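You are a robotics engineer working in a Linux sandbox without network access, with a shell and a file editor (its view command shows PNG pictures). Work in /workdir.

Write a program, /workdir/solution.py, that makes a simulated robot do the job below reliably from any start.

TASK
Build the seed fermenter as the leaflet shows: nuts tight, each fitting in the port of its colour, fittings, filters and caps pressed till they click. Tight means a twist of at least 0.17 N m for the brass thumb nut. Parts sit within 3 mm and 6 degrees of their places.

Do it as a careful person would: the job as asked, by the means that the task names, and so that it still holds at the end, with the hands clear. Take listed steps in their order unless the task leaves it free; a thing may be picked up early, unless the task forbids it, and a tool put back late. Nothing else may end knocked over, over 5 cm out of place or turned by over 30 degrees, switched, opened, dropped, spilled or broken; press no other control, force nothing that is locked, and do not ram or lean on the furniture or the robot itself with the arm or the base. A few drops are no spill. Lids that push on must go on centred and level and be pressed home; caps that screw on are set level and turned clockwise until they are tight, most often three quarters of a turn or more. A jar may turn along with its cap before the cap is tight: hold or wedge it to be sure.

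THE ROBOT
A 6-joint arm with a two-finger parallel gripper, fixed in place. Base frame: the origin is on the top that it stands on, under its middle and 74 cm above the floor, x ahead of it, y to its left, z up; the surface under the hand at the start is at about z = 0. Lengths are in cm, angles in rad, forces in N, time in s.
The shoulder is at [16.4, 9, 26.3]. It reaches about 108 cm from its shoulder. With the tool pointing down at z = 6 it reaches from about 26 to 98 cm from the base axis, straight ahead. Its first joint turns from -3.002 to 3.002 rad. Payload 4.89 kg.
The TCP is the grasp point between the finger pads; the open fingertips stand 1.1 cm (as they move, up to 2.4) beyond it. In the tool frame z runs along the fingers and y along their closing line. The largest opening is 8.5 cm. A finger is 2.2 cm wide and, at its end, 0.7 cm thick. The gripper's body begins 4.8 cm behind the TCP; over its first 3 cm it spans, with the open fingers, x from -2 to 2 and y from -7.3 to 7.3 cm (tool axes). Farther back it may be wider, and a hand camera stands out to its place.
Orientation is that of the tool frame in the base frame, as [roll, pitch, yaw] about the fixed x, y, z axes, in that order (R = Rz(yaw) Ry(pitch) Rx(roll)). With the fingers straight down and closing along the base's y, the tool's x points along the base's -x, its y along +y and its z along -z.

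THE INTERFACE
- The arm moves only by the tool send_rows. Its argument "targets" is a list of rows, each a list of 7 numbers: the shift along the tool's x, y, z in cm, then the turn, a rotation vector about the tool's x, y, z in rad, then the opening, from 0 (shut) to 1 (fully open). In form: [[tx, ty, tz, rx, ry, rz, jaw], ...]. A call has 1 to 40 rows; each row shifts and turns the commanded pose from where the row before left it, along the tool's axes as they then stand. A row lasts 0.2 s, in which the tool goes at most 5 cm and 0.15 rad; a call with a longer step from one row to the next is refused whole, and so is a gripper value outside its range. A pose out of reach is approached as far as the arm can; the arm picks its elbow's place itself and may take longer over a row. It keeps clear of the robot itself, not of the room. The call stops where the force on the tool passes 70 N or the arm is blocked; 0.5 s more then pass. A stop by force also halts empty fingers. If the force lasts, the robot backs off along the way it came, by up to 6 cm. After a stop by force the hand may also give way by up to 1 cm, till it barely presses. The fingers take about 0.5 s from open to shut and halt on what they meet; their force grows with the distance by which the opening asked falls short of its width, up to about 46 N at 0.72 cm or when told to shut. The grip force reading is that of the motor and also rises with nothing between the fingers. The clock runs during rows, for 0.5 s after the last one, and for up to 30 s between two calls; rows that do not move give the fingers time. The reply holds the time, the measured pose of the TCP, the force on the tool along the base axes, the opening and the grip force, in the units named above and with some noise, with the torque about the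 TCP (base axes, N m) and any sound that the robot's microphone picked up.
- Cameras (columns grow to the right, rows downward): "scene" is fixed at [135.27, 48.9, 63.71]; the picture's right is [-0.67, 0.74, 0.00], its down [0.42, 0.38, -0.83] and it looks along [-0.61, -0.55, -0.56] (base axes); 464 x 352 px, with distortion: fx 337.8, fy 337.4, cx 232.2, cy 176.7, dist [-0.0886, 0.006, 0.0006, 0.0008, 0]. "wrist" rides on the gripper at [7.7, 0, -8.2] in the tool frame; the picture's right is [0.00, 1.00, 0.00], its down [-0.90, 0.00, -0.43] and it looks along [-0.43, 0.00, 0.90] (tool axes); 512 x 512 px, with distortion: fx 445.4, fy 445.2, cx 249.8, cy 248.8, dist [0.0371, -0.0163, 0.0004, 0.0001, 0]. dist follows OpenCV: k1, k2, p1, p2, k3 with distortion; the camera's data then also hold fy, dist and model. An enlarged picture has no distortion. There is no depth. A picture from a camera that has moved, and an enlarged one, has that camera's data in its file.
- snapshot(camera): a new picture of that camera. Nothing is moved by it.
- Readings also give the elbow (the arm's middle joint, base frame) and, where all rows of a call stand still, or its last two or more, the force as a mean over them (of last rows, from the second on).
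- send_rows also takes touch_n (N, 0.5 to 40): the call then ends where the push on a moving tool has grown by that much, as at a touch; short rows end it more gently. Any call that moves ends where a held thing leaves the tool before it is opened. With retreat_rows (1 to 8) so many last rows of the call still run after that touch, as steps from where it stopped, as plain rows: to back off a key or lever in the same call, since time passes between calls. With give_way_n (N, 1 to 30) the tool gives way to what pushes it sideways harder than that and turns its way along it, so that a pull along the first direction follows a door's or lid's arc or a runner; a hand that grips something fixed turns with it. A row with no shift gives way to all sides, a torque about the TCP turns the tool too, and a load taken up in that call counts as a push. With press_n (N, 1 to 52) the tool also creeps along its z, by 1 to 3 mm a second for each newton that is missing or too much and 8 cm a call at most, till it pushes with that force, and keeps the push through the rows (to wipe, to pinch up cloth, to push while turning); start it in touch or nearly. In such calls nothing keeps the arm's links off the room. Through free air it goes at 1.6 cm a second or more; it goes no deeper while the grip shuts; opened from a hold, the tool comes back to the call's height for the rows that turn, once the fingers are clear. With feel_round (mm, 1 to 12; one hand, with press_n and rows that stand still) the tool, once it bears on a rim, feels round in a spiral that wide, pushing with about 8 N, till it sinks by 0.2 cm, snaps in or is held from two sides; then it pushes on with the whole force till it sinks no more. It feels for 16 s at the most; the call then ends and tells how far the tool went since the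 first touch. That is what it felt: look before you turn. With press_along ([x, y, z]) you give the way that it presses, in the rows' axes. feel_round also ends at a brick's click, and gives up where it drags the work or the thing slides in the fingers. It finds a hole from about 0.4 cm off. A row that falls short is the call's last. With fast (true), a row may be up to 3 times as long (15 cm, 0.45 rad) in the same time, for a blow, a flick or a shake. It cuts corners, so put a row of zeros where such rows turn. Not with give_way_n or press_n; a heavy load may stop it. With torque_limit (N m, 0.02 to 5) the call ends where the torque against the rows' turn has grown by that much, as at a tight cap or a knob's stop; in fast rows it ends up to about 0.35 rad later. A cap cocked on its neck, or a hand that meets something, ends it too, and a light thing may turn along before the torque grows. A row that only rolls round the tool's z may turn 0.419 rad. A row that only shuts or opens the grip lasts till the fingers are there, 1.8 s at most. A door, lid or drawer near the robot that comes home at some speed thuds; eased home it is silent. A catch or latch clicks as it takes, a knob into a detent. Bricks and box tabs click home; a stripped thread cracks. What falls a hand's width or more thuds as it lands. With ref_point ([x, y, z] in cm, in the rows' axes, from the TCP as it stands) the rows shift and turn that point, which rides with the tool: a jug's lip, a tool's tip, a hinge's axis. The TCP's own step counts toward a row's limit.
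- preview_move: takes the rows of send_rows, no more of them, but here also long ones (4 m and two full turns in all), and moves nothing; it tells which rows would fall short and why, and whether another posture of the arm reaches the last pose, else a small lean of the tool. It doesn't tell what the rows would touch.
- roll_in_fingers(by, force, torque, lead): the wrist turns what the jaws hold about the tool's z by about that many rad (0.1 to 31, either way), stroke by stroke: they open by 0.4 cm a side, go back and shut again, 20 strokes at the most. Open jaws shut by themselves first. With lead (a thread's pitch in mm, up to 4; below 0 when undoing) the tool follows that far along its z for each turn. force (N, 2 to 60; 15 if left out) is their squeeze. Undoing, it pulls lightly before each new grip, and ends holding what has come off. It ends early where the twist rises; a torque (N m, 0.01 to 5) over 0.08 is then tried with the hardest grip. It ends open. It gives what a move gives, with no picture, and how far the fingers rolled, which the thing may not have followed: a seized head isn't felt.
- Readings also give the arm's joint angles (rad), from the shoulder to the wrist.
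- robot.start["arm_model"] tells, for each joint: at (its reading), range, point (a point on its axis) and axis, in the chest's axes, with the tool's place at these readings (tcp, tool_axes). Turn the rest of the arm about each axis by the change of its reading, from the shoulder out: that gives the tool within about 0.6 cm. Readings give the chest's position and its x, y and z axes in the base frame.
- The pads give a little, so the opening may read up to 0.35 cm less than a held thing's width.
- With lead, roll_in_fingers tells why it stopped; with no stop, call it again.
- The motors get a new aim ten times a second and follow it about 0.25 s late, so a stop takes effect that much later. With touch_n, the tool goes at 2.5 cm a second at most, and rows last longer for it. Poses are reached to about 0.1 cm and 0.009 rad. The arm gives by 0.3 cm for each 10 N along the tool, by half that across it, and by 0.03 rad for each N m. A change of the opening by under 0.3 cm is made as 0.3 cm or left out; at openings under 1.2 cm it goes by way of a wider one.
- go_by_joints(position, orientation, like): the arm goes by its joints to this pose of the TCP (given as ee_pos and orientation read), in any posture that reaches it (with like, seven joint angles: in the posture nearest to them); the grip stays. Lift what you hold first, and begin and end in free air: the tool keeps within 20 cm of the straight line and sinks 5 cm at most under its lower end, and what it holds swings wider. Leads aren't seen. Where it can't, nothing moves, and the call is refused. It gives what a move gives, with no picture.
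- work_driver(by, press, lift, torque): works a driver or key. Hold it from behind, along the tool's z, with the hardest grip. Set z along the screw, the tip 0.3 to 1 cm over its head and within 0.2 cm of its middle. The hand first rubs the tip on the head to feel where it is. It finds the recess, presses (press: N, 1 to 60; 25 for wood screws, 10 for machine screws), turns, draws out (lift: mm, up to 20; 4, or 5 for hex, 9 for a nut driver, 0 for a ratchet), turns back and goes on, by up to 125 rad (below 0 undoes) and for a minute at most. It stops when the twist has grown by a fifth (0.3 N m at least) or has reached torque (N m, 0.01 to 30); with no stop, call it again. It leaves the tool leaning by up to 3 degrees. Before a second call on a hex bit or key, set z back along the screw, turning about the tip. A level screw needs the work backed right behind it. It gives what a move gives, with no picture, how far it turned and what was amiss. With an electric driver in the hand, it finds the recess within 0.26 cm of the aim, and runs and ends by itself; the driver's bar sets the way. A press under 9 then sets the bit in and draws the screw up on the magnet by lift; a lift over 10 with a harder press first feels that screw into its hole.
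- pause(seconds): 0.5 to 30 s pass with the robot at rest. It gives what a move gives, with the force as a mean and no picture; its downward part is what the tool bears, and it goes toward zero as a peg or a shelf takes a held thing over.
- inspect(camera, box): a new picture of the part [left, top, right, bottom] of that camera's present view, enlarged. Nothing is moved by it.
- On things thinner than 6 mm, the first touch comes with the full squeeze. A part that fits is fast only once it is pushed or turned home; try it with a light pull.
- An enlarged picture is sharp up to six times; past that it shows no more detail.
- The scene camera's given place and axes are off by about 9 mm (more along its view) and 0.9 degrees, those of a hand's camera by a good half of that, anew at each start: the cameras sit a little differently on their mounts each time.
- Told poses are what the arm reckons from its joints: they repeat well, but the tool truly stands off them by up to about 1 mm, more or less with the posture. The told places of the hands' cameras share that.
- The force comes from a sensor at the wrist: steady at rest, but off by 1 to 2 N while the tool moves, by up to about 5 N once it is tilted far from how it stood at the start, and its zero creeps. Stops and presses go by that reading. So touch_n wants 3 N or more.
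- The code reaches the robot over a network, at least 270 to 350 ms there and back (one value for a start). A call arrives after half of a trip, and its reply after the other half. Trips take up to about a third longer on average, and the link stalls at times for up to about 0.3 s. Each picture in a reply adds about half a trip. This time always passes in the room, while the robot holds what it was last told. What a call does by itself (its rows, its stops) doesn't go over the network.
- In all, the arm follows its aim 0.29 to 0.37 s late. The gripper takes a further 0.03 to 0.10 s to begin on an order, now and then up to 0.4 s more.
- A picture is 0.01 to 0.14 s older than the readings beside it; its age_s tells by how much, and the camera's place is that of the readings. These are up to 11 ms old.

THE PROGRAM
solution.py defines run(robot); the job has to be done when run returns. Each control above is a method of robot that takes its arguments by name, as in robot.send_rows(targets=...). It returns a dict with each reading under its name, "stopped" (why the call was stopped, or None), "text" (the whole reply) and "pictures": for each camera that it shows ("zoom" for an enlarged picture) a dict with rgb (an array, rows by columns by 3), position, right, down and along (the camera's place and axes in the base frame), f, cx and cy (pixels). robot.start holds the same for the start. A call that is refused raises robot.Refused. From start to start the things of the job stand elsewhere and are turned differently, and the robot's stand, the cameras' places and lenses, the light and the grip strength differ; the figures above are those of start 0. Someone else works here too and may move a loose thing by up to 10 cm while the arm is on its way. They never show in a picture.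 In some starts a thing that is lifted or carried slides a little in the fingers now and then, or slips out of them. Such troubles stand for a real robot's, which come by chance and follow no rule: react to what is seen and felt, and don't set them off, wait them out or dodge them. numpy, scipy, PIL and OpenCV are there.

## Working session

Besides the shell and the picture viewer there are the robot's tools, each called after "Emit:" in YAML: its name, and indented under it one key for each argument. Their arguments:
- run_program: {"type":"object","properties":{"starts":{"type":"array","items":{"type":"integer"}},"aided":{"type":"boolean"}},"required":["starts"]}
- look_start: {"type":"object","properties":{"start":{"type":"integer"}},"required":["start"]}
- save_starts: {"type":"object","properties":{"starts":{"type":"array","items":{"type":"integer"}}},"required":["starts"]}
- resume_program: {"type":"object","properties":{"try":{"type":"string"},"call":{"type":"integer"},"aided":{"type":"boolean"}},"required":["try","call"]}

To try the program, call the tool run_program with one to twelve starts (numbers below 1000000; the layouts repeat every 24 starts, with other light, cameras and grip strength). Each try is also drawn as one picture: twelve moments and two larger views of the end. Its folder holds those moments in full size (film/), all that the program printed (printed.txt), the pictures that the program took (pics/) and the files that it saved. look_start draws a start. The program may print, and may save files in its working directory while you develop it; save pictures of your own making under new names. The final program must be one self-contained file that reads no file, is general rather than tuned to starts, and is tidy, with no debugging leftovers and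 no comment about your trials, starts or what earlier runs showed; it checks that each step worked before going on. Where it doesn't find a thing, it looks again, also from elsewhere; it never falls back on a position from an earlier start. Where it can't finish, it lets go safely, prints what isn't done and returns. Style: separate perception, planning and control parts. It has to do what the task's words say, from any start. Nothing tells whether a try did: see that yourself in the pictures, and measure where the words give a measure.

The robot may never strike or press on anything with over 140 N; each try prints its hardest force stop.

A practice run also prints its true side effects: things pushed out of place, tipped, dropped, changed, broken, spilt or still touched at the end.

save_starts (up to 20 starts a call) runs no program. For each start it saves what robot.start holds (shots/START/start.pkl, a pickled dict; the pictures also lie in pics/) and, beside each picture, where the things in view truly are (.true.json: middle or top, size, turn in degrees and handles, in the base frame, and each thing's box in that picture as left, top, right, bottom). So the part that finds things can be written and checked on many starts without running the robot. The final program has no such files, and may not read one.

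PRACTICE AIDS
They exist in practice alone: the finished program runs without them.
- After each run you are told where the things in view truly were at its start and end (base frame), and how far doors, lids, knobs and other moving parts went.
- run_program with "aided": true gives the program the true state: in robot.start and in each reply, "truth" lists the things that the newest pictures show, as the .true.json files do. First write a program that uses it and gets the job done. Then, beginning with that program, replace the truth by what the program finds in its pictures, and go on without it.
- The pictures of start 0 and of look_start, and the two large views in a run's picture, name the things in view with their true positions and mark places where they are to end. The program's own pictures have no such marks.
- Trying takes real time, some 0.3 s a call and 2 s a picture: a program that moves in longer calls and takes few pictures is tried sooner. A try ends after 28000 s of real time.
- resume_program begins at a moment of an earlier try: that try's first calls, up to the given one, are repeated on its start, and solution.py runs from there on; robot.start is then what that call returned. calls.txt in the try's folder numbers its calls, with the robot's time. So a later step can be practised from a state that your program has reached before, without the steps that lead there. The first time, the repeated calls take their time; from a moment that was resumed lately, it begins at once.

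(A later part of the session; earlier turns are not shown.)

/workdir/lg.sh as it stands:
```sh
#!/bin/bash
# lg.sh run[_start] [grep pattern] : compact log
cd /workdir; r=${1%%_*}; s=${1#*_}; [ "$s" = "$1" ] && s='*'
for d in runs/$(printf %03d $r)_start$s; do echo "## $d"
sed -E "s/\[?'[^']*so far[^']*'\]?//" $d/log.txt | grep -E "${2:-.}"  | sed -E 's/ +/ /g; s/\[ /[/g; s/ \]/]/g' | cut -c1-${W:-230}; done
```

```bash
cd /workdir && cat src/p5_job.py
```

```text
# ------------------------------------------------------------------------------------------------
# Finding and following the things
# ------------------------------------------------------------------------------------------------

# Views that cover the bench: the place looked at, and the yaw and slant of the look.
STATIONS = [((73, -1), 0.0, 0.3), ((99, 0), 0.0, 0.3), ((52, -1), 0.0, 0.25), ((48, -20), -1.57, 0.2),
            ((45, 8), -1.57, 0.1), ((80, 10), -1.57, 0.1), ((104, 8), 0.0, 0.4), ((104, -10), 0.0, 0.4),
            ((72, -12), -1.57, 0.3), ((32, 0), 3.14, 0.2), ((60, 6), 1.57, 0.2)]
# Views of the two large parts from all sides: the part, and the distance, yaw and slant of the look.
CALIBRATION_VIEWS = [(PLATE, 24, 2.7, 0.1), (PLATE, 34, 1.5, 0.3), (PLATE, 24, 0.0, 0.5), (PLATE, 36, 0.0, 0.1),
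                     (PLATE, 24, -1.5, 0.4), (PLATE, 32, -2.7, 0.1),
                     (VESSEL, 32, -2.1, 0.44), (VESSEL, 36, 0.0, 0.44), (VESSEL, 32, 2.1, 0.44)]


class Workshop:
    """Keeps track of where the things are, and takes the hand to them."""

    def __init__(self, robot):
        self.arm = Arm(robot)
        self.eye = Eye(robot.start['pictures']['wrist'], self.arm)
        self.things = [Thing(kind) for kind in (*ALL_PARTS, RACK)]
        self.planner = Planner(Linkage(robot.start), self.things)
        self.load = None

    @property
    def base(self):
        """The part by which the fermenter is best seen."""
        return self.thing(PLATE if self.thing(PLATE).mounted else VESSEL)

    def thing(self, kind):
        return next(thing for thing in self.things if thing.kind is kind)

    def near(self, thing, reach=12):
        """The other things that may hide this one."""
        return [other for other in self.things if other is not thing and other.pose is not None
                and norm((other.pose - thing.pose)[:2, 3]) < reach + other.kind.radius]

    def travel(self, goal):
        """Goes to the pose by a clear way; if the arm does not get there, it comes back."""
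        arm, way = self.arm, [self.arm.pose]
        for _ in range(3):
            path = self.planner.route(arm.pose, goal, arm.opening, self.load)
            stopped = arm.follow(path)
            self.check_grip()
            if stopped:
                raise Trouble(f'the arm was stopped on its way: {stopped}')
            if norm((arm.pose - goal)[:3, 3]) < 0.5 and norm(turn_between(arm.pose, goal)) < 0.03:
                return
            way += path[:np.argmin([norm(pose - arm.pose) for pose in path])]
            if norm(arm.push) > 10:
                break
        arm.follow(way[::-1])
        raise Trouble('the arm does not get there')

    def face(self, point, distance, yaw, slant):
        self.travel(self.planner.viewpoint(point, distance, yaw, slant, self.arm.opening, self.load))

    def look_at(self, thing, margin=0.8):
        kind = thing.kind
        size = kind.reach if thing.leans else np.hypot(kind.radius, (kind.top - max(kind.bottom, 0)) / 3)
        return self.eye.look(thing.middle, size + margin)

    def identify(self, kind, position):
        """Looks closely at the place. Returns a thing of this kind as it best fits there, and how well it does."""
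        thing = Thing(kind, upright(position))
        view, others = self.look_at(thing, 1.0 + 0.25 * kind.radius), self.near(thing)
        span, slack = 0.6 + 0.25 * kind.radius, max(0.12 * kind.radius, 0.3)
        spread = (3, 3, slack, 0.003, 0.003, 0.3 * bool(kind.period))
        fits = [self.eye.fit(kind.shape, upright(position, yaw), [view], spread, (span, span, 0, 0, 0, 0.2), others)
                for yaw in ((0, 0.35, 0.7) if kind is PLATE else (0,))]
        pose, quality = max(fits, key=lambda fit: fit[1])
        if kind.period:
            pose = self.eye.orient(kind, pose, view, others)
            pose, quality = self.eye.fit(kind.shape, pose, [view], spread, (0.3, 0.3, slack, 0, 0, 0.05), others,
                                         widths=slack * np.array([0.2, 0.13, 0.08, 0.05]))
        thing.pose = self.eye.stood_up(pose, view, position[2])
        return thing, quality * min(self.eye.colour_share(view, pose, kind.patch, kind.colour, others) / 0.45, 1)

    def is_explained(self, view, point):
        """Whether the top of a thing that is already known lies on the line of sight through the point."""
        eye = self.eye.camera(view)[:3, 3]
        for thing in self.things:
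            if thing.pose is not None and thing.kind is not RACK:
                face = apply(thing.pose, thing.kind.patch[2] * UP)
                if (norm(eye + (point - eye) * (face - eye)[2] / (point - eye)[2] - face)
                        < 0.85 * thing.kind.radius + 0.3):
                    return True
        return False

    def rack_slots(self):
        """The places where a fitting may hang: in line with the two probes, whose colours are unmistakable."""
        rack, first, second = (self.thing(kind).pose for kind in (RACK, ACIDITY_PROBE, OXYGEN_PROBE))
        if rack is not None:
            return [apply(rack, (step * RACK_PITCH, 0, RACK_TOP)) for step in range(-3, 4)]
        if first is None or second is None:
            return []
        along = unit((second - first)[:3, 3])
        return [first[:3, 3] + step * RACK_PITCH * along
                for step in sorted(range(-5, 7), key=lambda step: abs(step - 2))]

    def note_rack(self):
        """Notes where the rack stands, from the fittings that hang in it."""
        hanging = np.array([thing.pose[:2, 3] for thing in self.things if thing.kind.rest])
        along = np.linalg.svd(hanging - hanging.mean(0))[2][0]
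        self.thing(RACK).pose = upright((*hanging.mean(0), self.eye.bench), np.arctan2(along[1], along[0]))
        for thing in self.things:
            thing.slot = thing.pose if thing.kind.rest else None

    def stations(self, wanted):
        """Places to look at, with the yaw and slant of the view: the bench all over, and the rack once it turns up."""
        seen = 0
        for (x, y), yaw, slant in STATIONS:
            yield (x, y, 0.0), yaw, slant
            hanging = [thing.pose[:3, 3] for thing in wanted if thing.kind.rest and thing.pose is not None]
            if len(hanging) > seen and any(thing.kind.rest and thing.pose is None for thing in wanted):
                seen = len(hanging)
                yield np.mean(hanging, 0), -1.57, 0.2

    def survey(self, wanted):
        """Finds the wanted things, which stand upright; if one is missing, all are sought anew from other sides."""
        feet = {thing: thing.pose[2, 3] if thing.mounted else self.eye.bench + thing.kind.rest for thing in wanted}
        for swing in (0.0, 1.2, -1.2):
            self.sweep(feet, swing)
            if all(thing.pose is not None for thing in wanted):
                return
        raise Lost('not found: ' + ', '.join(thing.kind.name for thing in wanted if thing.pose is None))

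    def sweep(self, feet, swing):
        """Looks over the bench, from one place after another, for things that stand at these heights."""
        guesses = {thing: [] for thing in feet}
        for thing in feet:
            thing.pose = None
        for point, yaw, slant in self.stations(feet):
            self.face(np.array(point), 46 - 0.6 * point[2], yaw + swing, slant)
            view = self.eye.look()
            self.eye.note_bench(view)
            for thing, foot in feet.items():
                if thing.pose is None:
                    guesses[thing] += self.search_view(view, thing, foot)
            if all(thing.pose is not None for thing in feet):
                return
        for thing in feet:
            if thing.pose is None and guesses[thing]:
                thing.pose = max(guesses[thing], key=lambda guess: guess[0])[1]

    def search_view(self, view, thing, foot):
        """Gives the thing its pose if the view surely shows it. Returns the less sure finds as (quality, pose)."""
        kind, eye, guesses = thing.kind, self.eye, []
        places = [place for place in self.rack_slots()
                  if kind.rest and eye.colour_share(view, upright(place), kind.patch, kind.colour) > 0.15]
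        if not kind.rest or kind in (ACIDITY_PROBE, OXYGEN_PROBE) or self.thing(RACK).pose is not None:
            places += eye.spot(view, kind, foot)
        places = [place for place in places if eye.sees(view, place, kind.radius)
                  and not self.is_explained(view, place + kind.patch[2] * UP)]
        for place in places[:3]:
            found, quality = self.identify(kind, place)
            if kind is SLEEVE and quality > GOOD_FIT and self.identify(TURBINE, place)[1] > 0.45:
                continue  # the turbine's hub looks just like the sleeve
            if quality > GOOD_FIT and not self.is_explained(view, apply(found.pose, kind.patch[2] * UP)):
                guesses.append((quality, found.pose))
                if quality > SURE_FIT or kind is VESSEL:
                    thing.pose = found.pose
                    break
        return guesses

    def landings(self, view, ray, kind):
        """Where the heart of a part seen along this ray may be: at the first thing on it, or as low as it fits."""
        eye, above = self.eye.camera(view)[:3, 3], min(kind.radius, 1.2)
        balls = beads(eye, eye + ray * (self.eye.bench + above - eye[2]) / min(ray[2], -0.1), above, 150)
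        gaps = np.min([thing.gaps(balls) for thing in self.things if thing.pose is not None and thing.kind.radius > 3]
                      + [np.ones(len(balls))], 0)
        first, last = balls[np.argmax(np.r_[gaps[:-1] < 0, True]), :3], balls[gaps > -0.8 * above][-1, :3]
        return [first] + [last] * int(norm(last - first) > 2)

    def settled(self, kind, pose):
        """The pose, set straight if it is that of a part standing on the bench or hanging in the rack."""
        foot = self.eye.bench + kind.rest
        if Thing(kind, pose).leans or abs(pose[2, 3] - foot) > 0.5:
            return pose
        return upright((*pose[:2, 3], foot), yaw_of(pose))

    def has_hue(self, kind, pose, views):
        """Whether the part has a colour that tells it from steel and shadows, and two views show it at this pose."""
        patch, others = (kind.wall, kind.wall + 0.35 * kind.width, kind.heart[2]), self.near(Thing(kind, pose))
        return kind.colour in HUES and sum(self.eye.colour_share(view, pose, patch, kind.colour, others) > 0.5
                                           for view in views) > 1

    def examine(self, kind, pose, view):
        """Looks from two more sides at what the view shows in this pose. Returns its true pose if it is the part."""
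        eye, shape, others = self.eye, kind.whole or kind.shape, self.near(Thing(kind, pose))
        views, poses = [view], [pose]
        along = np.arctan2(pose[1, 2], pose[0, 2])

        def refit(pose, widths):
            lean = 0.1 if Thing(kind, pose).leans else 0.01
            return eye.fit(shape, pose, views, (1, 1, 1, lean, lean, 0.1), None, others, widths=widths)

        def worth(pose):
            return eye.evidence(shape, pose, views, others) * (1 if Thing(kind, pose).leans else 1.1)

        for yaw in (along + 0.3, along + np.pi - 0.3) if abs(pose[2, 2]) < 0.7 else (2.1, -2.1):
            heart = apply(poses[0], kind.heart)
            self.face(heart, 22 + kind.reach, yaw, 0.7)
            views.insert(0, eye.look(heart, kind.reach + 1.5))
            poses = [eye.fit(shape, pose, views, (1, 1, 2, 0.03, 0.03, 0.1), (0, 0, 2.5 / len(views), 0, 0, 0), others,
                             eye.sight_axes(views[1], heart), heart, (0.15, 0.1, 0.06, 0.04))[0] for pose in poses[:4]]
            poses += eye.attitudes(kind, apply(max(poses, key=worth), kind.heart), views[0], others)[:4]
            poses.sort(key=lambda pose: -eye.evidence(shape, pose, views[:1], others))
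        pose = max((refit(pose, (0.2, 0.1, 0.06, 0.04))[0] for pose in poses), key=worth)
        if kind is PLATE:
            pose = eye.orient(kind, pose, view, others)
        pose, quality = refit(pose, (0.06, 0.04, 0.03))
        pose = self.settled(kind, pose)
        is_sure = quality > max(kind.least_fit, GOOD_FIT if self.has_hue(kind, pose, views) else FAIR_FIT)
        return pose if is_sure and self.planner.can_rest(Thing(kind, pose), eye.bench) else None

    def hunt(self, thing):
        """Looks over the bench, from the thing's last place outward, for a loose thing that may lie any way up."""
        eye, kind, tried = self.eye, thing.kind, []
        if thing.pose is not None:
            thing.pose, thing.last_seen = None, thing.middle[:2]
        known = [other for other in self.things if other.pose is not None]
        stations = sorted([(thing.last_seen, 0.0, 0.2)] + STATIONS,
                          key=lambda station: norm(station[0] - thing.last_seen))
        for place, yaw, slant in stations:
            self.face(np.r_[place, 0], 46, yaw, slant)
            view, finds = eye.look(), []
            eye.note_bench(view)
            points = [point for ray in eye.strays(view, kind, known) for point in self.landings(view, ray, kind)]
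            points = [point for point in points
                      if self.planner.is_on_bench(point) and eye.sees(view, point, kind.radius)
                      and sum(norm(point - other) < 1.5 for other in tried) < 2]
            for point in points[:4]:
                tried.append(point)
                close, others = eye.look(point, kind.reach + 1.5), self.near(Thing(kind, frame(point)))
                pose = eye.attitudes(kind, point, close, others)[0]
                finds.append((eye.evidence(kind.whole or kind.shape, pose, [close], others), pose, close))
            for worth, pose, close in sorted(finds, key=lambda find: -find[0]):
                if worth > 8 and thing.pose is None:
                    thing.pose = self.examine(kind, pose, close)
            if thing.pose is not None:
                return
        raise Lost(f'the {kind.name} is not found')

    def knocked(self, stray):
        """The loose things round a part that went astray that are no longer where they were."""
        gone = []
        for thing in self.near(stray, 5 + stray.kind.reach):
            if not thing.mounted and not thing.hangs and thing.kind is not RACK:
                self.face(thing.middle, 26, 0.0, 0.2)
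                try:
                    self.remeasure(thing, [self.look_at(thing, 1.2)], 1.0)
                except Missing:
                    gone.append(thing)
        return gone

    def find_again(self, thing):
        """Looks for a thing that is not where it was; if it is mounted, all the fermenter has gone with it."""
        if not thing.mounted:
            return self.hunt(thing)
        poses, change = {rider: rider.pose for rider in self.things if rider.mounted}, np.eye(4)
        for rider in poses.keys() - {thing}:
            rider.pose = None
        try:
            self.survey([thing])
            change = levelled(thing.pose) @ inverse(levelled(poses[thing]))
        finally:
            for rider, pose in poses.items():
                rider.pose = change @ pose

    def calibrate(self):
        """Finds the two large parts, and from their sight and a touch how the camera sits on the hand.

        Returns the port of each fitting.
        """
        plate, vessel = self.thing(PLATE), self.thing(VESSEL)
        self.survey([vessel, plate])
        views = {PLATE: [], VESSEL: []}
        for kind, distance, yaw, slant in CALIBRATION_VIEWS:
            self.face(self.thing(kind).middle, distance, yaw, slant)
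            views[kind].append(self.look_at(self.thing(kind), 1.5))
        (plate.pose,), _ = self.eye.calibrate([(plate, views[PLATE])], 3.0)
        plate.pose = self.eye.key(PLATE, plate.pose, views[PLATE])
        vessel.pose = self.eye.key(VESSEL, moved(vessel.pose, plate.pose[2, 3] * UP), views[VESSEL])
        (plate.pose, vessel.pose), quality = self.eye.calibrate([(plate, views[PLATE]), (vessel, views[VESSEL])], 0.5)
        if quality < GOOD_FIT:
            raise Trouble('the camera could not be calibrated')
        ports = self.read_ports(views[PLATE])
        error = self.touch_top(vessel, SPINDLE_TOP)
        self.arm.shift(2 * UP)
        self.arm.grip(FULL_OPENING)
        if abs(error) > 0.45:
            raise Trouble('the spindle is not felt where it is seen')
        self.eye.mount[2, 3] -= error
        plate.pose, vessel.pose = moved(plate.pose, error * UP), moved(vessel.pose, error * UP)
        self.eye.bench = (plate.pose[2, 3] + vessel.pose[2, 3]) / 2
        return ports

    def touch_top(self, thing, height):
        """Sets the shut fingers on the thing's top, at this height on its axis. Returns how much higher it is."""
        arm = self.arm
        arm.grip(0)
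        pose = self.planner.stance(apply(thing.pose, (height + fingertip(0)) * UP), 0, [thing], arm.roll)
        self.travel(moved(pose, 1.5 * UP))
        arm.settle(moved(pose, 0.5 * UP))
        arm.follow([moved(pose, -0.6 * UP)], 0.1, touch_n=3)
        return (arm.pose - pose)[2, 3]

    def read_ports(self, views):
        """The port of each fitting, by the colours round the ports."""
        plate = self.thing(PLATE)
        shares = [[sum(self.eye.colour_share(view, plate.pose @ frame((x, y, 0)), (0.8, 1.17, PLATE_THICKNESS),
                                             kind.colour) for view in views)
                   for x, y in PORTS] for kind in PORT_FITTINGS]
        return {PORT_FITTINGS[row]: PORTS[column] for row, column in zip(*linear_sum_assignment(shares, maximize=True))}

    def remeasure(self, thing, views, span=0.0, height=0.1, lean=0.0):
        """Fits a thing anew: to the newest view alone, which must show it, and then to all."""
        kind, others = thing.kind, self.near(thing)
        lean = 0.03 if thing.leans else lean
        spread = (2, 2, height, lean, lean, 0.2 * bool(kind.period or thing.leans))
        pose, quality = self.eye.fit(thing.shape, thing.pose, views[-1:], spread,
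                                     (span, span, 0, 0, 0, 0.1) if span else None, others)
        if quality < kind.least_fit:
            raise Missing(thing)
        if len(views) > 1:
            pose, _ = self.eye.fit(thing.shape, pose, views, spread, None, others)
        change = levelled(pose) @ inverse(levelled(thing.pose))
        for other in self.things:
            if thing.mounted and other.mounted:
                other.pose = change @ other.pose
        thing.pose = pose

    def gauge(self, thing, seat, view):
        """The pose on its seat, at any height, that best fits the part, and how well it does."""
        kind, others = thing.kind, self.near(thing)
        play = 0.05 + 0.01 * kind.radius ** 2
        spread = (play, play, 0.5, 0.02, 0.02, 0.2 * bool(kind.period))
        start = self.eye.orient(kind, seat.pose, view, others) if 0 < kind.period < 6 else seat.pose
        fits = [self.eye.fit(kind.shape, start @ frame(height * UP), [view], spread, (0.1, 0.1, 0.15, 0, 0, 0.05),
                             others) for height in np.arange(-0.25, min(seat.entry, 1.3), 0.25)]
        return max(((pose, quality * (seat.height(pose) > -0.45)) for pose, quality in fits), key=lambda fit: fit[1])

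    def sits_down(self, thing, seat, allowance):
        """Whether a part stands within the allowance of its seat; looks from other sides if in doubt."""
        def is_down():
            return seat.height(thing.pose) + thing.kind.radius * norm(lean_of(thing.pose)) < allowance

        expected, fits = seat.pose @ frame(min(allowance, 0.6) * UP), []
        for yaw in (None, 0.0, 2.1, -2.1):
            thing.pose = expected
            if yaw is not None:
                self.face(thing.middle, 22, yaw, 0.45)
            thing.pose, quality = self.gauge(thing, seat, self.look_at(thing, 1.0))
            if quality > SURE_FIT and is_down():
                return True
            fits.append((thing.pose, quality))
        thing.pose, quality = max(fits, key=lambda fit: fit[1])
        if quality < thing.kind.least_fit:
            thing.pose = expected
            raise Missing(thing)
        return is_down()

    def is_on_seat(self, thing, seat):
        """Whether a thing that left the fingers close over its seat has landed on it."""
        let_go_at = thing.pose
        if let_go_at is None or norm((let_go_at - seat.pose)[:2, 3]) > 1.5:
            return False
        try:
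            thing.mounted = self.sits_down(thing, seat, max(min(seat.entry, 1.5) - 0.2, 0.3))
        except Missing:
            thing.pose = let_go_at
        return thing.mounted

    def check_grip(self):
        """Raises Missing if the fingers have lost their load."""
        if self.load and self.arm.opening < self.load[0].kind.width - 0.6:
            (thing, held), self.load = self.load, None
            thing.pose = self.arm.pose @ held
            raise Missing(thing)

    def measure_load(self):
        """Fits the held thing, which may have slid or turned in the fingers. Tells whether the picture shows it."""
        self.check_grip()
        thing, held = self.load
        kind, thing.pose = thing.kind, self.arm.pose @ held
        view = self.eye.look(apply(thing.pose, (kind.bottom + kind.top) / 2 * UP),
                             np.hypot(kind.radius, (kind.top - kind.bottom) / 3) + 0.6)
        pose, quality = self.eye.fit_held(kind, view, held)
        if quality > kind.least_fit:
            thing.pose, self.load = pose, (thing, inverse(view.tool) @ pose)
        return quality > kind.least_fit
```

```bash
cd /workdir && cat src/p3_plan.py
```

```text
# ------------------------------------------------------------------------------------------------
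# Planning
# ------------------------------------------------------------------------------------------------

UPPER_ARM, FOREARM, SIDESTEP, WRIST, HAND = 42.5, 39.2, 13.4, 10.0, 24.2  # the arm's links
DOWNWARD = np.diag([-1.0, 1.0, -1.0])  # the axes of a tool that points straight down
PLAY = 0.6                             # between each open finger and the part that it is to take
LEAST_ROOM = 0.15                      # between the hand at work and all else
APPROACH, HOVER = 5.0, 3.0             # heights from which the hand comes down on a part, and a part on its seat
DRAG = 4.0                             # how far a part that cannot be taken is drawn at a time
EASY_REACH = 102.0                     # from the first joint's axis, within which a part can be taken
RELOCATION = 16                        # the cost of laying a fallen part elsewhere without standing it up
MID_BENCH, BENCH_EDGE = np.array([70.0, 0.0, 0.0]), 21.0
YAWS = np.radians(np.arange(0, 360, 5))
TILTS = np.radians([0, 5, -5, 10, -10, 15, -15, 20, 24, 28, 31, 34, 37, 40, 43, 46, 50])


def heading(yaw, tilt=0.0):
    """The axes of a tool that points down, turned by yaw and then tilted toward its camera's side."""
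    return turn(yaw * UP) @ turn((0, tilt, 0)) @ DOWNWARD


def holding(kind, yaw, tilt, wall):
    """The tool's pose in a part's frame, holding it with this yaw and tilt, this far beside its axis.

    The less of the part there is to grip, the nearer to its axis the lower corner of a tilted pad is kept.
    """
    axes, sine, cosine = heading(yaw, tilt), abs(np.sin(tilt)), np.cos(tilt)
    corner = min(1.1 * (cosine - sine), max(0.15 * (kind.waist[1] - kind.grip) * cosine / max(sine, 1e-6), 0.3))
    tips = turn(yaw * UP) @ (np.sign(tilt) * (corner - 1.1 * cosine), wall, kind.grip + 1.1 * sine)
    return frame(tips - fingertip(kind.width) * axes[:, 2], axes)


def pad_corners(pose, width):
    """The two corners of the fingertips, midway between the fingers."""
    return apply(pose, [(x, 0, fingertip(width)) for x in (-1.1, 1.1)])


def is_pinch(pose, width, floor):
    """Whether the fingers, at this pose of the tool, close on a level line and clear of the floor."""
    return abs(pose[2, 1]) < 0.07 and pad_corners(pose, width)[:, 2].min() > floor + 0.12


def pinches(thing, yaw, tilt):
    """Tool poses with this yaw and tilt that pinch a fallen thing, each with the length of waist between the pads."""
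    kind, axes, floor = thing.kind, heading(yaw, tilt), thing.lowest
    waist = apply(thing.pose, np.outer(np.linspace(*kind.waist, 31), UP))
    for aside, deep in product(np.arange(-1.5, 1.6, 0.25), np.arange(-0.25, 1.3, 0.25)):
        pose = frame(waist.mean(0) + axes @ (aside, 0, deep - fingertip(kind.width)), axes)
        x, _, z = apply(inverse(pose), waist).T
        length = np.ptp(kind.waist) * np.mean((abs(x) < 1.05) * ramp(fingertip(kind.width) - z, 0, 0.45))
        is_clear = kind.is_plain or apply(inverse(thing.pose), pad_corners(pose, kind.width))[:, 2].min() > kind.grip
        if length > 0.22 and is_clear and is_pinch(pose, kind.width, floor):
            yield pose, length


def upturns(thing):
    """Ways to turn a fallen thing upright, or else nearer to that, or just to lay it elsewhere.

    Each is a cost, the tool's pose in the thing's frame, and the thing's new pose with its heart over the origin.
    """
    kind, axis = thing.kind, thing.pose[:3, 2]
    yaws = YAWS[::6] if abs(axis[2]) > 0.997 else np.arctan2(axis[1], axis[0]) + np.array([0, np.pi])
    for yaw, tilt in product(yaws, np.radians(np.arange(-45, 61, 5))):
        options, lean = list(pinches(thing, yaw, tilt)), np.arctan2(axis[:2] @ polar(1, yaw), axis[2])
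        leans_left = {lean: RELOCATION, 0: 0}
        if not kind.rest:
            leans_left.update({left: 4 * abs(left) for left in (0.15, -0.15, 0.3, -0.3) if abs(left) < abs(lean)})
        if abs(lean) > 1.9:
            leans_left.update({left: 8 + abs(left) for left in (1.1, -1.1, 1.45, -1.45, 1.75, -1.75)})
        for left, price in leans_left.items():
            swing, hangs = wrap(left - lean), kind.rest and not left
            if not options or not -0.8 < tilt + swing < 1.05 + 0.3 * bool(hangs):
                continue
            axes = turn((0, swing, 0)) @ turn(-yaw * UP) @ thing.pose[:3, :3]
            axes = axes if left else turn(lean_of(frame(axes=axes))) @ axes
            pose = frame(-axes @ kind.heart * (1, 1, 0), axes)
            pose[2, 3] = 0 if hangs else -Thing(kind, pose).lowest
            ways = []
            for tool, length in options:
                grasp = inverse(thing.pose) @ tool
                drop = max((0.5 if hangs else 0.1) - pad_corners(pose @ grasp, kind.width)[:, 2].min(), 0)
                cost = price + 3 * max(1.6 - length, 0) ** 2 + 4 * drop + 0.5 * (tilt ** 2 + (tilt + swing) ** 2)
                ways += [(cost, grasp, moved(pose, drop * UP))] * int(drop <= (0 if hangs else 0.6))
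            yield from sorted(ways, key=lambda way: way[0])[:1]


def beads(a, b, radius, count):
    """Balls (x, y, z, radius) in a row."""
    return np.c_[np.linspace(a, b, count), np.full(count, radius)]


def hand_balls(opening):
    """Balls that fill the finger pads, and balls that fill the rest of the hand, in the tool frame."""
    half, tip = opening / 2, fingertip(opening)
    pads, rest = [], [beads((0, 0, -10.6), (0, 0, -HAND - 3), 4.6, 8), beads((8.2, 0, -9.3), (4, 0, -13), 2.4, 4)]
    for side in (1, -1):
        rest.append(beads((-4.6, 0.8 * side, -9.6), (-4.6, 0.8 * side, -11.6), 1.6, 2))
        pads += [beads((x, side * (half + 0.38), tip - 0.36), (x, side * (half + 0.38), tip - 3.5), 0.42, 7)
                 for x in (-0.78, -0.26, 0.26, 0.78)]
        knuckle = 5.6 + 0.07 * opening
        for x in (-0.8, 0.8):
            links = [(x, side * (half + 0.7), tip - 3.2), (x, side * (half + 2.5), tip - 5.1),
                     (x, side * knuckle, -6.6)]
            rest += [beads(links[0], links[1], 0.7, 4), beads(links[1], links[2], 0.8, 6),
                     beads(links[2], (x, side * 3, -8.6), 1.2, 3),
                     beads((1.5 * x, side * (half + 0.8), tip - 4.5), (1.5 * x, side * 1.3, -7.8), 0.8, 6)]
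    return np.vstack(pads), np.vstack(rest)


def carried(pose, balls):
    return np.c_[apply(pose, balls[:, :3]), balls[:, 3]]


def gap_between(balls, others):
    return (cdist(balls[:, :3], others[:, :3]) - balls[:, 3:] - others[:, 3]).min()


class Linkage:
    """The arm's kinematics, with its elbow up and its wrist as at the start."""

    def __init__(self, start):
        model = start['arm_model']
        self.base = np.add(start['chest position'], model['point'][0])
        self.limits = np.delete(model['range'], 2, 0) + [0.04, -0.04]
        self.limits[0, 0], self.limits[2, 0] = -1.6, 0.14

    def chain(self, joints):
        """The tool's pose at these joint angles, and balls that fill the forearm, the wrist and the trunk."""
        ahead, left = np.r_[polar(1, joints[0]), 0], np.r_[polar(1, joints[0] + np.pi / 2), 0]
        pitch = joints[1] + joints[2] - joints[3]
        upper, fore, up, out = (np.sin(angle) * ahead + np.cos(angle) * UP
                                for angle in (joints[1], joints[1] + joints[2], pitch, pitch + np.pi / 2))
        elbow = self.base + UPPER_ARM * upper
        wrist = elbow + FOREARM * fore
        corner = wrist + SIDESTEP * left
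        z = np.cos(joints[4]) * left - np.sin(joints[4]) * up
        x = -np.cos(joints[5]) * out - np.sin(joints[5]) * np.cross(z, out)
        return (frame(corner + WRIST * out + HAND * z, np.c_[x, np.cross(z, x), z]),
                np.vstack([beads(elbow, wrist, 4.6, 20), beads(elbow, elbow + 14 * left, 7.0, 3)]),
                np.vstack([beads(wrist - 2 * left, corner, 4.8, 7),
                           beads(corner - 2 * out, corner + WRIST * out, 4.8, 6)]),
                np.vstack([beads(self.base * (1, 1, 0), self.base + 2 * UP, 8.0, 8),
                           beads(self.base, self.base + 16 * left, 7.0, 5),
                           beads(self.base + 14 * left, elbow + 14 * left, 6.0, 12)]))

    def solve(self, pose, strict=True):
        """The joint angles for this pose; None if it is out of reach, unless the nearest ones will do."""
        x, z = pose[:3, 0], pose[:3, 2]
        centre = pose[:3, 3] - HAND * z - self.base
        swing = np.arctan2(centre[1], centre[0]) - np.arcsin(min(SIDESTEP / np.hypot(*centre[:2]), 1))
        ahead, left = np.r_[polar(1, swing), 0], np.r_[polar(1, swing + np.pi / 2), 0]
        out = unit(np.cross(z, left))
        far, high = (centre - WRIST * out) @ ahead, (centre - WRIST * out)[2]
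        bend = np.arccos(np.clip((far ** 2 + high ** 2 - UPPER_ARM ** 2 - FOREARM ** 2)
                                 / (2 * UPPER_ARM * FOREARM), -1, 1))
        lean = np.arctan2(far, high) - np.arctan2(FOREARM * np.sin(bend), UPPER_ARM + FOREARM * np.cos(bend))
        joints = np.array([swing, lean, bend, lean + bend - np.arctan2(-out[2], out @ ahead), np.arccos(z @ left),
                           np.arctan2(-x @ np.cross(z, out), -x @ out)])
        within = (joints >= self.limits[:, 0]).all() and (joints <= self.limits[:, 1]).all()
        return joints if within or not strict else None


class Planner:
    """Chooses poses and paths that are in reach and clear of the things and of the furniture."""

    def __init__(self, linkage, things):
        self.linkage, self.things = linkage, things
        self.hands = {}

    def gap_to_things(self, balls, ignore=()):
        return min((thing.gaps(balls).min() for thing in self.things if thing.pose is not None and thing not in ignore),
                   default=np.inf)

    @staticmethod
    def gap_to_furniture(balls):
        """The bench lies under the work; the pegboard and the leaflet's sloping stand are to the right of it."""
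        x, y, z, radius = balls.T
        leaflet = np.max([68 - x, 0.87 * (y + 19 + 0.55 * z), z - 30], 0)
        return (np.min([z, y + 43, leaflet], 0) - radius).min()

    def is_on_bench(self, point):
        return (22 < point[0] < 124 and point[1] < BENCH_EDGE
                and self.gap_to_furniture(np.array([(*point[:2], 1, 0)])) > 0)

    def room(self, joints, opening, ignore=(), load=None):
        """The least gap between the arm, with its load (thing, pose in the tool frame), and all else."""
        opening = round(opening, 1)
        if opening not in self.hands:
            self.hands[opening] = hand_balls(opening)
        pose, forearm, wrist, trunk = self.linkage.chain(joints)
        pads, hand = (carried(pose, balls) for balls in self.hands[opening])
        if load:
            thing, held = load
            hand, ignore = np.vstack([hand, carried(pose @ held, thing.kind.skin)]), (thing, *ignore)
        balls = np.vstack([forearm, wrist, hand])
        return min(self.gap_to_things(np.vstack([balls, pads]), ignore), self.gap_to_furniture(balls),
                   (pads[:, 2] - pads[:, 3]).min() + 0.6,
                   gap_between(np.vstack([wrist, hand]), trunk) - 1.5, gap_between(hand, forearm) - 3.1)

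    def room_over(self, pose, heights, opening, ignore=()):
        """The least gap with the tool at these heights over the pose; negative where one is out of reach."""
        solutions = [self.linkage.solve(moved(pose, height * UP)) for height in heights]
        if any(joints is None for joints in solutions) or np.ptp([joints[5] for joints in solutions]) > 1:
            return -1.0
        return min(self.room(joints, opening, ignore) for joints in solutions)

    def rise(self, pose, height, back=0.0):
        """Joint angles on the way from the pose up to this height, with the tool drawn in toward the base if need be.

        The tool first backs out this far along its axis.
        """
        inward = unit((self.linkage.base - pose[:3, 3]) * [1, 1, 0])
        own, pose = self.linkage.solve(pose, strict=False), pose @ frame(-back * UP)
        way, climb = [own], max(height - pose[2, 3], 0)
        for up in np.linspace(0, climb, int(np.ceil(climb / 4)) + 1)[0 if back else 1:]:
            for drawn in np.arange(0, 20, 1.0):
                joints = self.linkage.solve(moved(pose, up * UP + drawn * inward), strict=False)
                if joints[2] >= min(self.linkage.limits[2, 0], own[2]):
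                    break
            way.append(np.r_[joints[:5], own[5]])
        return way

    def rows(self, first, last):
        """How many rows a move between these joint angles takes."""
        poses = [self.linkage.chain(joints)[0] for joints in np.linspace(first, last, 6)]
        paces = [max(norm((b - a)[:3, 3]) / 4.3, norm(turn_between(a, b)) / 0.14) for a, b in zip(poses, poses[1:])]
        return int(np.ceil(5 * max(paces) - 0.05))

    def route(self, start, goal, opening, load=None):
        """Poses that lead from the start to the goal, over the top of whatever is between them."""
        first, last = self.linkage.solve(start, strict=False), self.linkage.solve(goal)
        if last is None:
            raise Trouble('a pose is out of reach')
        at_ends = min(self.room(first, opening, load=load), self.room(last, opening, load=load))
        lowest = min(start[2, 3], goal[2, 3])
        if norm((goal - start)[:2, 3]) > 14:
            tops = [thing.highest for thing in self.things
                    if thing.pose is not None and not (load and thing is load[0])]
            hanging = apply(load[1], load[0].kind.bottom * UP)[2] if load else 0
            lowest = max(tops + [STUD_TOP]) + max(hanging, 2.4) + 2.5
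        detour = np.r_[self.linkage.solve(frame(MID_BENCH + (-10, 0, 34), DOWNWARD))[:5], (first[5] + last[5]) / 2]

        def path(corners):
            return [joints for a, b in zip(corners, corners[1:])
                    for joints in np.linspace(a, b, 2 * self.rows(a, b) + 1)[1:]]

        def is_clear(corners, wanted):
            return all(self.room(joints, opening, load=load) >= min(wanted, at_ends - 0.15) for joints in path(corners))

        def way_out(pose, height, wanted):
            """As much as is clear of a way up, for a hand that cannot rise straight to the height."""
            ways = [self.rise(pose, height, back) for back in (0, 4, 8)]
            ways = [way[:1 + [*map(is_clear, zip(way, way[1:]), repeat(wanted)), False].index(False)] for way in ways]
            return max(ways, key=lambda way: self.linkage.chain(way[-1])[0][2, 3])

        for is_plain, via, wanted, height in product((True, False), ([], [detour]), (1.5, 0.6, 0.1),
                                                     lowest + np.arange(0, 24, 3)):
            up, down = (self.rise(pose, height) if is_plain else way_out(pose, height, wanted)
                        for pose in (start, goal))
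            corners = up + via + down[::-1]
            if is_clear(corners, wanted):
                return [self.linkage.chain(joints)[0] for joints in path(corners)[1:-1:2]] + [goal]
        raise Trouble('there is no clear way')

    def viewpoint(self, point, distance, yaw, slant, opening, load=None):
        """A clear pose from which the camera looks at the point, with about this yaw and slant from the vertical."""
        for yaw_change in sorted(np.radians(np.arange(-180, 180, 20)), key=abs):
            for slant_change in (0, -0.2, -0.4, 0.2, 0.45):
                axes = heading(yaw + yaw_change, CAMERA_PITCH - slant - slant_change)
                pose = frame(point - axes @ apply(MOUNT, (0, 0, distance)), axes)
                joints = self.linkage.solve(pose)
                is_off_base = norm((pose[:3, 3] - self.linkage.base)[:2]) > 22
                if joints is not None and is_off_base and self.room(joints, opening, load=load) > 2:
                    return pose
        raise Trouble('there is no place to look from')

    def rate(self, pose, heights, opening, ignore):
        """The wrist's roll at this pose, and a cost that grows as room or reach run short at these heights over it."""
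        joints = self.linkage.solve(pose)
        room = -1.0 if joints is None else self.room_over(pose, heights, opening, ignore)
        if room < LEAST_ROOM:
            return 0.0, np.inf
        return joints[5], 3 * max(1 - room, 0) + 4 * max(0.4 - joints[2], 0) + 3 * max(abs(joints[5]) - 2.8, 0)

    def stance(self, point, opening, ignore, roll):
        """The roomiest pose that points the tool straight down at the point; roll is the wrist's present one."""
        poses = [frame(point, heading(yaw)) for yaw in YAWS]
        rolls, costs = np.array([self.rate(pose, (0, 2), opening, ignore) for pose in poses]).T
        if costs.min() == np.inf:
            raise Trouble('there is no room for the hand')
        return poses[np.argmin(costs + 0.3 * abs(rolls - roll))]

    def grasp(self, thing, goal, heights, roll):
        """Chooses how to hold a thing from its top, so that it can go to the goal.

        heights are those over the goal that the tool must pass; roll is the wrist's present one.
        Returns the tool's pose in the thing's frame and the turn that the thing gets at the goal, or None.
        """
        kind, opening = thing.kind, thing.kind.width + 2 * PLAY
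        spins = YAWS[None, :] - YAWS[:, None]
        unfit = np.where(abs(wrap(spins, kind.period or YAWS[1])) < 0.01, 0, np.inf)
        lifts = (0, 2.5, max(APPROACH, 1.5 - kind.bottom))
        chosen, lowest, floor = None, np.inf, thing.lowest
        for tilt, wall in product(TILTS, {kind.wall, -kind.wall}):
            price = 1.5 * bool(tilt) + 6 * abs(tilt)
            if price >= lowest:
                continue
            grasps = [holding(kind, yaw, tilt, wall) for yaw in YAWS]
            rolls, costs = np.array([self.rate(thing.pose @ grasp, lifts, opening, (thing,))
                                     if is_pinch(thing.pose @ grasp, kind.width, floor) else (0, np.inf)
                                     for grasp in grasps]).T
            if price + costs.min() < lowest:
                ends, more = np.array([self.rate(goal @ grasp, heights, opening, (thing,)) for grasp in grasps]).T
                total = (price + (costs + 0.1 * abs(rolls - roll))[:, None] + more
                         + 0.1 * abs(ends - rolls[:, None]) + unfit)
                best = np.unravel_index(total.argmin(), total.shape)
                if total[best] < lowest:
                    chosen, lowest = (grasps[best[0]], spins[best]), total[best]
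        return chosen

    def free_places(self, thing, bench):
        """Places well back from the edge with the most room round them, the nearer to the thing the better."""
        places = np.array([(x, y, bench) for x in np.arange(44, 95, 5.0) for y in np.arange(-10, 11, 5.0)])
        room = [min(self.gap_to_things(beads(place + UP, place + 8 * UP, 0, 2), (thing,)),
                    BENCH_EDGE - 6 - place[1], 12) for place in places]
        return places[np.argsort(0.04 * norm(places - thing.middle, axis=1) - room)[:6]]

    def can_lie(self, thing, pose):
        """Whether the thing, in this pose, would be well on the bench and clear of the others."""
        skin = carried(pose, thing.kind.skin)
        return skin[:, 1].max() < BENCH_EDGE - 3 and self.gap_to_things(skin, (thing,)) > 1

    def can_rest(self, thing, bench):
        """Whether the thing, in its pose, would neither float nor sink into the bench or another part."""
        kind = thing.kind
        skin, heart = carried(thing.pose, kind.skin), carried(thing.pose, np.array([(kind.wall, 0, kind.heart[2], 0)]))
        racks = [other for other in self.things if other.kind is RACK]
        is_apart = self.gap_to_things(heart, racks) > 0.2 and thing.lowest > bench - 0.42
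        return is_apart and min(self.gap_to_things(skin), thing.lowest - bench) < 1

    def resting_place(self, thing, held, pose, bench):
        """Where to put down a thing that is held like this: in the pose, if the hand has room there, or else nearby."""
        places = [pose[:3, 3] * (1, 1, 0)] + list(self.free_places(thing, bench)) * (not Thing(thing.kind, pose).hangs)
        for place, yaw in product(places, sorted(wrap(YAWS[::3]), key=abs)):
            other = moved(pose, (place - pose[:3, 3]) * (1, 1, 0), yaw * UP)
            if self.room_over(other @ inverse(held), (0.3, HOVER), thing.kind.width + 0.8, (thing,)) > 0:
                return other
        return pose

    def pulls(self, thing):
        """The place on a thing's top by which to draw it, and the best few shifts to where there is room and reach."""
        skin = carried(thing.pose, thing.kind.skin)
        top = skin[skin[:, 2] > thing.highest - 0.2, :3].mean(0)
        top += thing.kind.wall * unit((MID_BENCH - top) * (1, 1, 0)) * (not thing.leans)

        def merit(shift):
            hand = beads(top + shift, top + shift + 8 * UP, 0, 5)
            way = np.vstack([skin + np.r_[share * shift + 0.3 * UP, 0] for share in (0.25, 0.5, 1)])
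            room = min(self.gap_to_things(hand, (thing,)), self.gap_to_furniture(hand + (0, 0, 8, 0)), 8)
            beyond = max(norm((thing.middle + shift - self.linkage.base)[:2]) - EASY_REACH, 0)
            return (room - 0.2 * norm(top + shift - MID_BENCH) - 2 * beyond
                    + 10 * min(self.gap_to_things(way, (thing,)), 0))

        return top, sorted((np.r_[polar(DRAG, angle), 0] for angle in YAWS[::4]), key=merit, reverse=True)[:4]

    def drag(self, thing):
        """Chooses how the shut fingers draw a thing over the bench: from behind it, or by its top.

        Returns the tool's pose at the start and its shift from there, or None.
        """
        top, shifts = self.pulls(thing)

        def behind(shift):
            line = beads(*[(*(top - far * unit(shift))[:2], thing.lowest + 0.9) for far in (0, 14)], 0, 57)
            return line[np.argmax(thing.gaps(line) > 1.5), :3]

        for shift in shifts:
            for point, ignore in [(behind(shift), ())] * bool(thing.leans) + [(top, (thing,))]:
                poses = [frame(point - heading(yaw, tilt) @ (-np.sign(tilt), 0, fingertip(0)), heading(yaw, tilt))
                         for yaw, tilt in product(YAWS[::3], np.radians(np.arange(-24, 70, 8)))]
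                costs = [self.rate(pose, (0, 2), 0, ignore)[1] + self.rate(moved(pose, shift), (0, 2), 0, (thing,))[1]
                         + 2 * (1 + pose[2, 2]) for pose in poses]
                if min(costs) < np.inf:
                    return poses[np.argmin(costs)], shift
        return None

    def rake(self, thing, load):
        """Chooses how the end of a long fitting in the hand gets behind a thing, to draw it over the bench.

        Returns the tool's pose at the start and its shift from there, or None.
        """
        (rod, held), (top, shifts) = load, self.pulls(thing)
        shaft = carried(held, beads((rod.kind.bottom + 0.2) * UP, (0, 0, 0), 0.6, 20))
        for shift, tilt, roll in product(shifts, np.radians(np.arange(5, 68, 3)), (0.5, -0.5)):
            axes = heading(np.arctan2(shift[1], shift[0]), tilt) @ turn(roll * UP)
            pose = frame(np.r_[top[:2], thing.lowest + 0.85] - axes @ shaft[0, :3], axes)
            while thing.gaps(carried(pose, shaft)).min() < 0.15:
                pose = moved(pose, -0.1 * unit(shift))
            if all(self.room_over(moved(pose, share * shift), (0, HOVER), rod.kind.width, (rod,)) > LEAST_ROOM
                   for share in (0, 1)) and self.gap_to_things(carried(pose, shaft), (rod,)) > 0:
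                return pose, shift
        return None

    def upturn(self, thing, bench):
        """Chooses how to pick up a fallen thing, and where to stand it, hang it up or lay it across the arm's reach.

        Returns the tool's pose in the thing's frame and the thing's new pose, or None.
        """
        kind, opening = thing.kind, thing.kind.width + 2 * PLAY
        lifts, free = (0, 2.5, max(APPROACH, 1.5 - kind.bottom)), self.free_places(thing, bench)
        ways, chosen, lowest = sorted(upturns(thing), key=lambda way: way[0]), None, np.inf
        for price, grasp, pose in ways:
            if price >= lowest:
                break
            next_grasps = [way[1] for way in ways[:4] if way[0] < RELOCATION <= price]
            price += self.rate(thing.pose @ grasp, lifts[:2], opening, (thing,))[1]
            hangs = kind.rest and not Thing(kind, pose).leans
            for place, yaw in product([thing.slot[:3, 3]] if hangs else free, YAWS[::3 if hangs else 6]):
                goal = upright(place, yaw) @ pose
                cost = price + 3 * abs(goal[:2, 2] @ unit(place[:2])) * (not next_grasps)
                if cost + 0.3 < lowest and (hangs or self.can_lie(thing, goal)):
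                    cost += self.rate(goal @ grasp, lifts, opening, (thing,))[1]
                    if next_grasps and cost < lowest:
                        cost += min(self.rate(goal @ other, lifts[:2], opening + 1, (thing,))[1]
                                    for other in next_grasps)
                    if cost < lowest:
                        chosen, lowest = (grasp, goal), cost
        return chosen
```

```bash
cd /workdir && W=200 ./lg.sh 41_12 | tail -32; W=200 ./lg.sh 41_14 | tail -22
```

```text
[41|50] identify turbine [94.577 14.351] -> [94.222 14.189] q 0.30 off 18.3
[42|51] identify turbine [75.677 14.951] -> [75.718 14.937] q 0.79 off 0.2
[45|54] identify seal ring [110.006 -2.413] -> [110.084 -2.331] q 0.93 off 0.1
[46|55] identify spindle cap [108.706 10.787] -> [108.767 10.863] q 0.87 off 0.1
[49|59] identify acidity probe [33.291 -12.302] -> [32.658 -13.366] q 0.90 off 0.1
[50|61] identify oxygen probe [49.491 -14.102] -> [50.211 -15.238] q 0.77 off 0.1
[51|61] identify temperature sensor [37.034 -13.833] -> [37.046 -13.827] q 0.85 off 0.2
[52|62] identify sample pipe [45.784 -14.766] -> [45.822 -14.773] q 0.87 off 0.1
[53|63] identify condenser [41.409 -14.299] -> [41.442 -14.315] q 0.73 
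[54|64] identify blanking bung [54.534 -15.699] -> [54.591 -15.71] q 0.87 off 0.1
[55|64] identify sample cap [50.691 12.498] -> [50.74 12.554] q 0.98 
[56|65] identify thumb nut [51.491 -0.502] -> [51.46 -0.425] q 0.78 off 0.2
[57|66] identify exhaust filter [45.591 9.698] -> [45.6 9.768] q 0.92 
[60|68] identify air sparger [28.283 -12.9] -> [28.306 -12.82] q 0.80 off 0.1
[63|71] fit air sparger [63] q 0.86 d [-0.003 -0.106 0.029 0. 0. 0.] at [28.303 -12.926 9.054 0. 0. 0.]
[64|72] send_rows 4 [-0.02 0.11 1.43] {'touch_n': 12} -> z 17.20 F [0.0, -0.4, 0.1] T [0.04, 0.0, 0.02] o 2.91 g 0.1 
[65|73] send_rows 9 [-0.04 -0.03 3.56] {'touch_n': 6} -> z 13.65 F [0.3, -0.1, -0.1] T [0.0, 0.04, 0.01] o 2.91 g 0.0 
[66|74] fit air sparger [66] q 0.81 d [-0.008 0.018 0.072 0. 0. 0.] at [28.295 -12.908 9.126 0. 0. 0.]
[66|74] fit air sparger [63, 66] q 0.81 d [0.008 -0.001 0.001 0. 0. 0.] at [28.303 -12.909 9.127 0. 0. 0.]
[68|77] send_rows 6 [0. 0. -2.5] {'touch_n': 12} -> z 16.14 F [0.1, -0.2, -0.9] T [0.02, 0.0, 0.0] o 1.68 g 57.9 
[70|80] in hand air sparger q 0.77>0.77 d [0. 0.01 0. -0.09 0.24 -0.]
[71|82] send_rows 39 [-77.88 -6.17 16.35] {} -> z 42.71 F [0.2, 0.2, -0.1] T [-0.06, 0.02, 0.0] o 0.0 g 42.0 stopped in row 11: the held thing left the tool; the commanded pose is ['heard: thud']
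[71|82] !! TROUBLE the air sparger is not where it was
[71|82] PUSHED spindle cap [108.767 10.863 -0.125] goal [118.057 9.747 0.]
[71|82] Traceback (most recent call last):
 File "solution.py", line 2393, in run
 job = Builder(robot); exec(open('/workdir/' + CFG['script']).read(), {**globals(), 'job': job, 'robot': robot})
 File "<string>", line 37, in <module>
 File "<string>", line 18, in main
TypeError: 'NoneType' object is not subscriptable
[71|82] TRUTH [('fermenter vessel', [71.5, 0.8, 7.5]), ('steel turbine', [75.9, 14.9, 1.2]), ('white spacer sleeve', [94.8, 14.3, 1.0]), ('teal impeller', [97.8, 8.5, 1.2]), ('red seal ring', [110.2, 
[71|82] END real 82s
[106|133] send_rows 7 [-1.04 0.57 2.81] {'touch_n': 4} -> z 12.79 F [0.5, -0.3, -0.5] T [0.03, 0.04, -0.02] o 1.67 g 57.2 
[107|136] send_rows 11 [3.28 -1.96 1.54] {'touch_n': 6} -> z 12.73 F [-0.3, 0.3, -1.3] T [-0.07, -0.09, -0.05] o 1.67 g 57.6 
[109|137] PUSHED seal ring [115.4 -2.8 0.6] goal [115.822 -2.557 0.]
[110|140] send_rows 10 [3.19 -1.74 -9.1] {} -> z 23.59 F [0.8, -0.2, -1.5] T [0.02, 0.05, -0.05] o 1.67 g 56.8 ['out of reach, approached as far as the arm can: row 9 (row 9: joint 3 at its end (1 is 
[111|141] send_rows 37 [68.4 22.04 -12.78] {} -> z 36.55 F [0.6, -0.7, -1.3] T [0.08, 0.02, -0.01] o 0.0 g 46.2 stopped in row 7: the held thing left the tool; the commanded pose is ['heard: thud, thu
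[111|141] !! TROUBLE the air sparger is not where it was
[111|141] Traceback (most recent call last):
 File "solution.py", line 2393, in run
 job = Builder(robot); exec(open('/workdir/' + CFG['script']).read(), {**globals(), 'job': job, 'robot': robot})
 File "<string>", line 37, in <module>
 File "<string>", line 31, in main
 File "solution.py", line 2178, in free_hand
 self.set_down(self.taken_from)
 File "solution.py", line 1973, in set_down
 shop.travel(self.tool_over(slot, slot.entry + HOVER))
 File "solution.py", line 1477, in travel
 self.check_grip()
 File "solution.py", line 1813, in check_grip
 raise Missing(thing)
<run_path>.Missing: the air sparger is not where it was
[111|141] TRUTH [('fermenter vessel', [69.5, -0.8, 7.5]), ('steel turbine', [94.0, -0.2, 1.2]), ('white spacer sleeve', [87.2, 2.1, 1.0]), ('teal impeller', [99.6, 9.8, 1.2]), ('red seal ring', [115.4
[111|141] END real 141s
```

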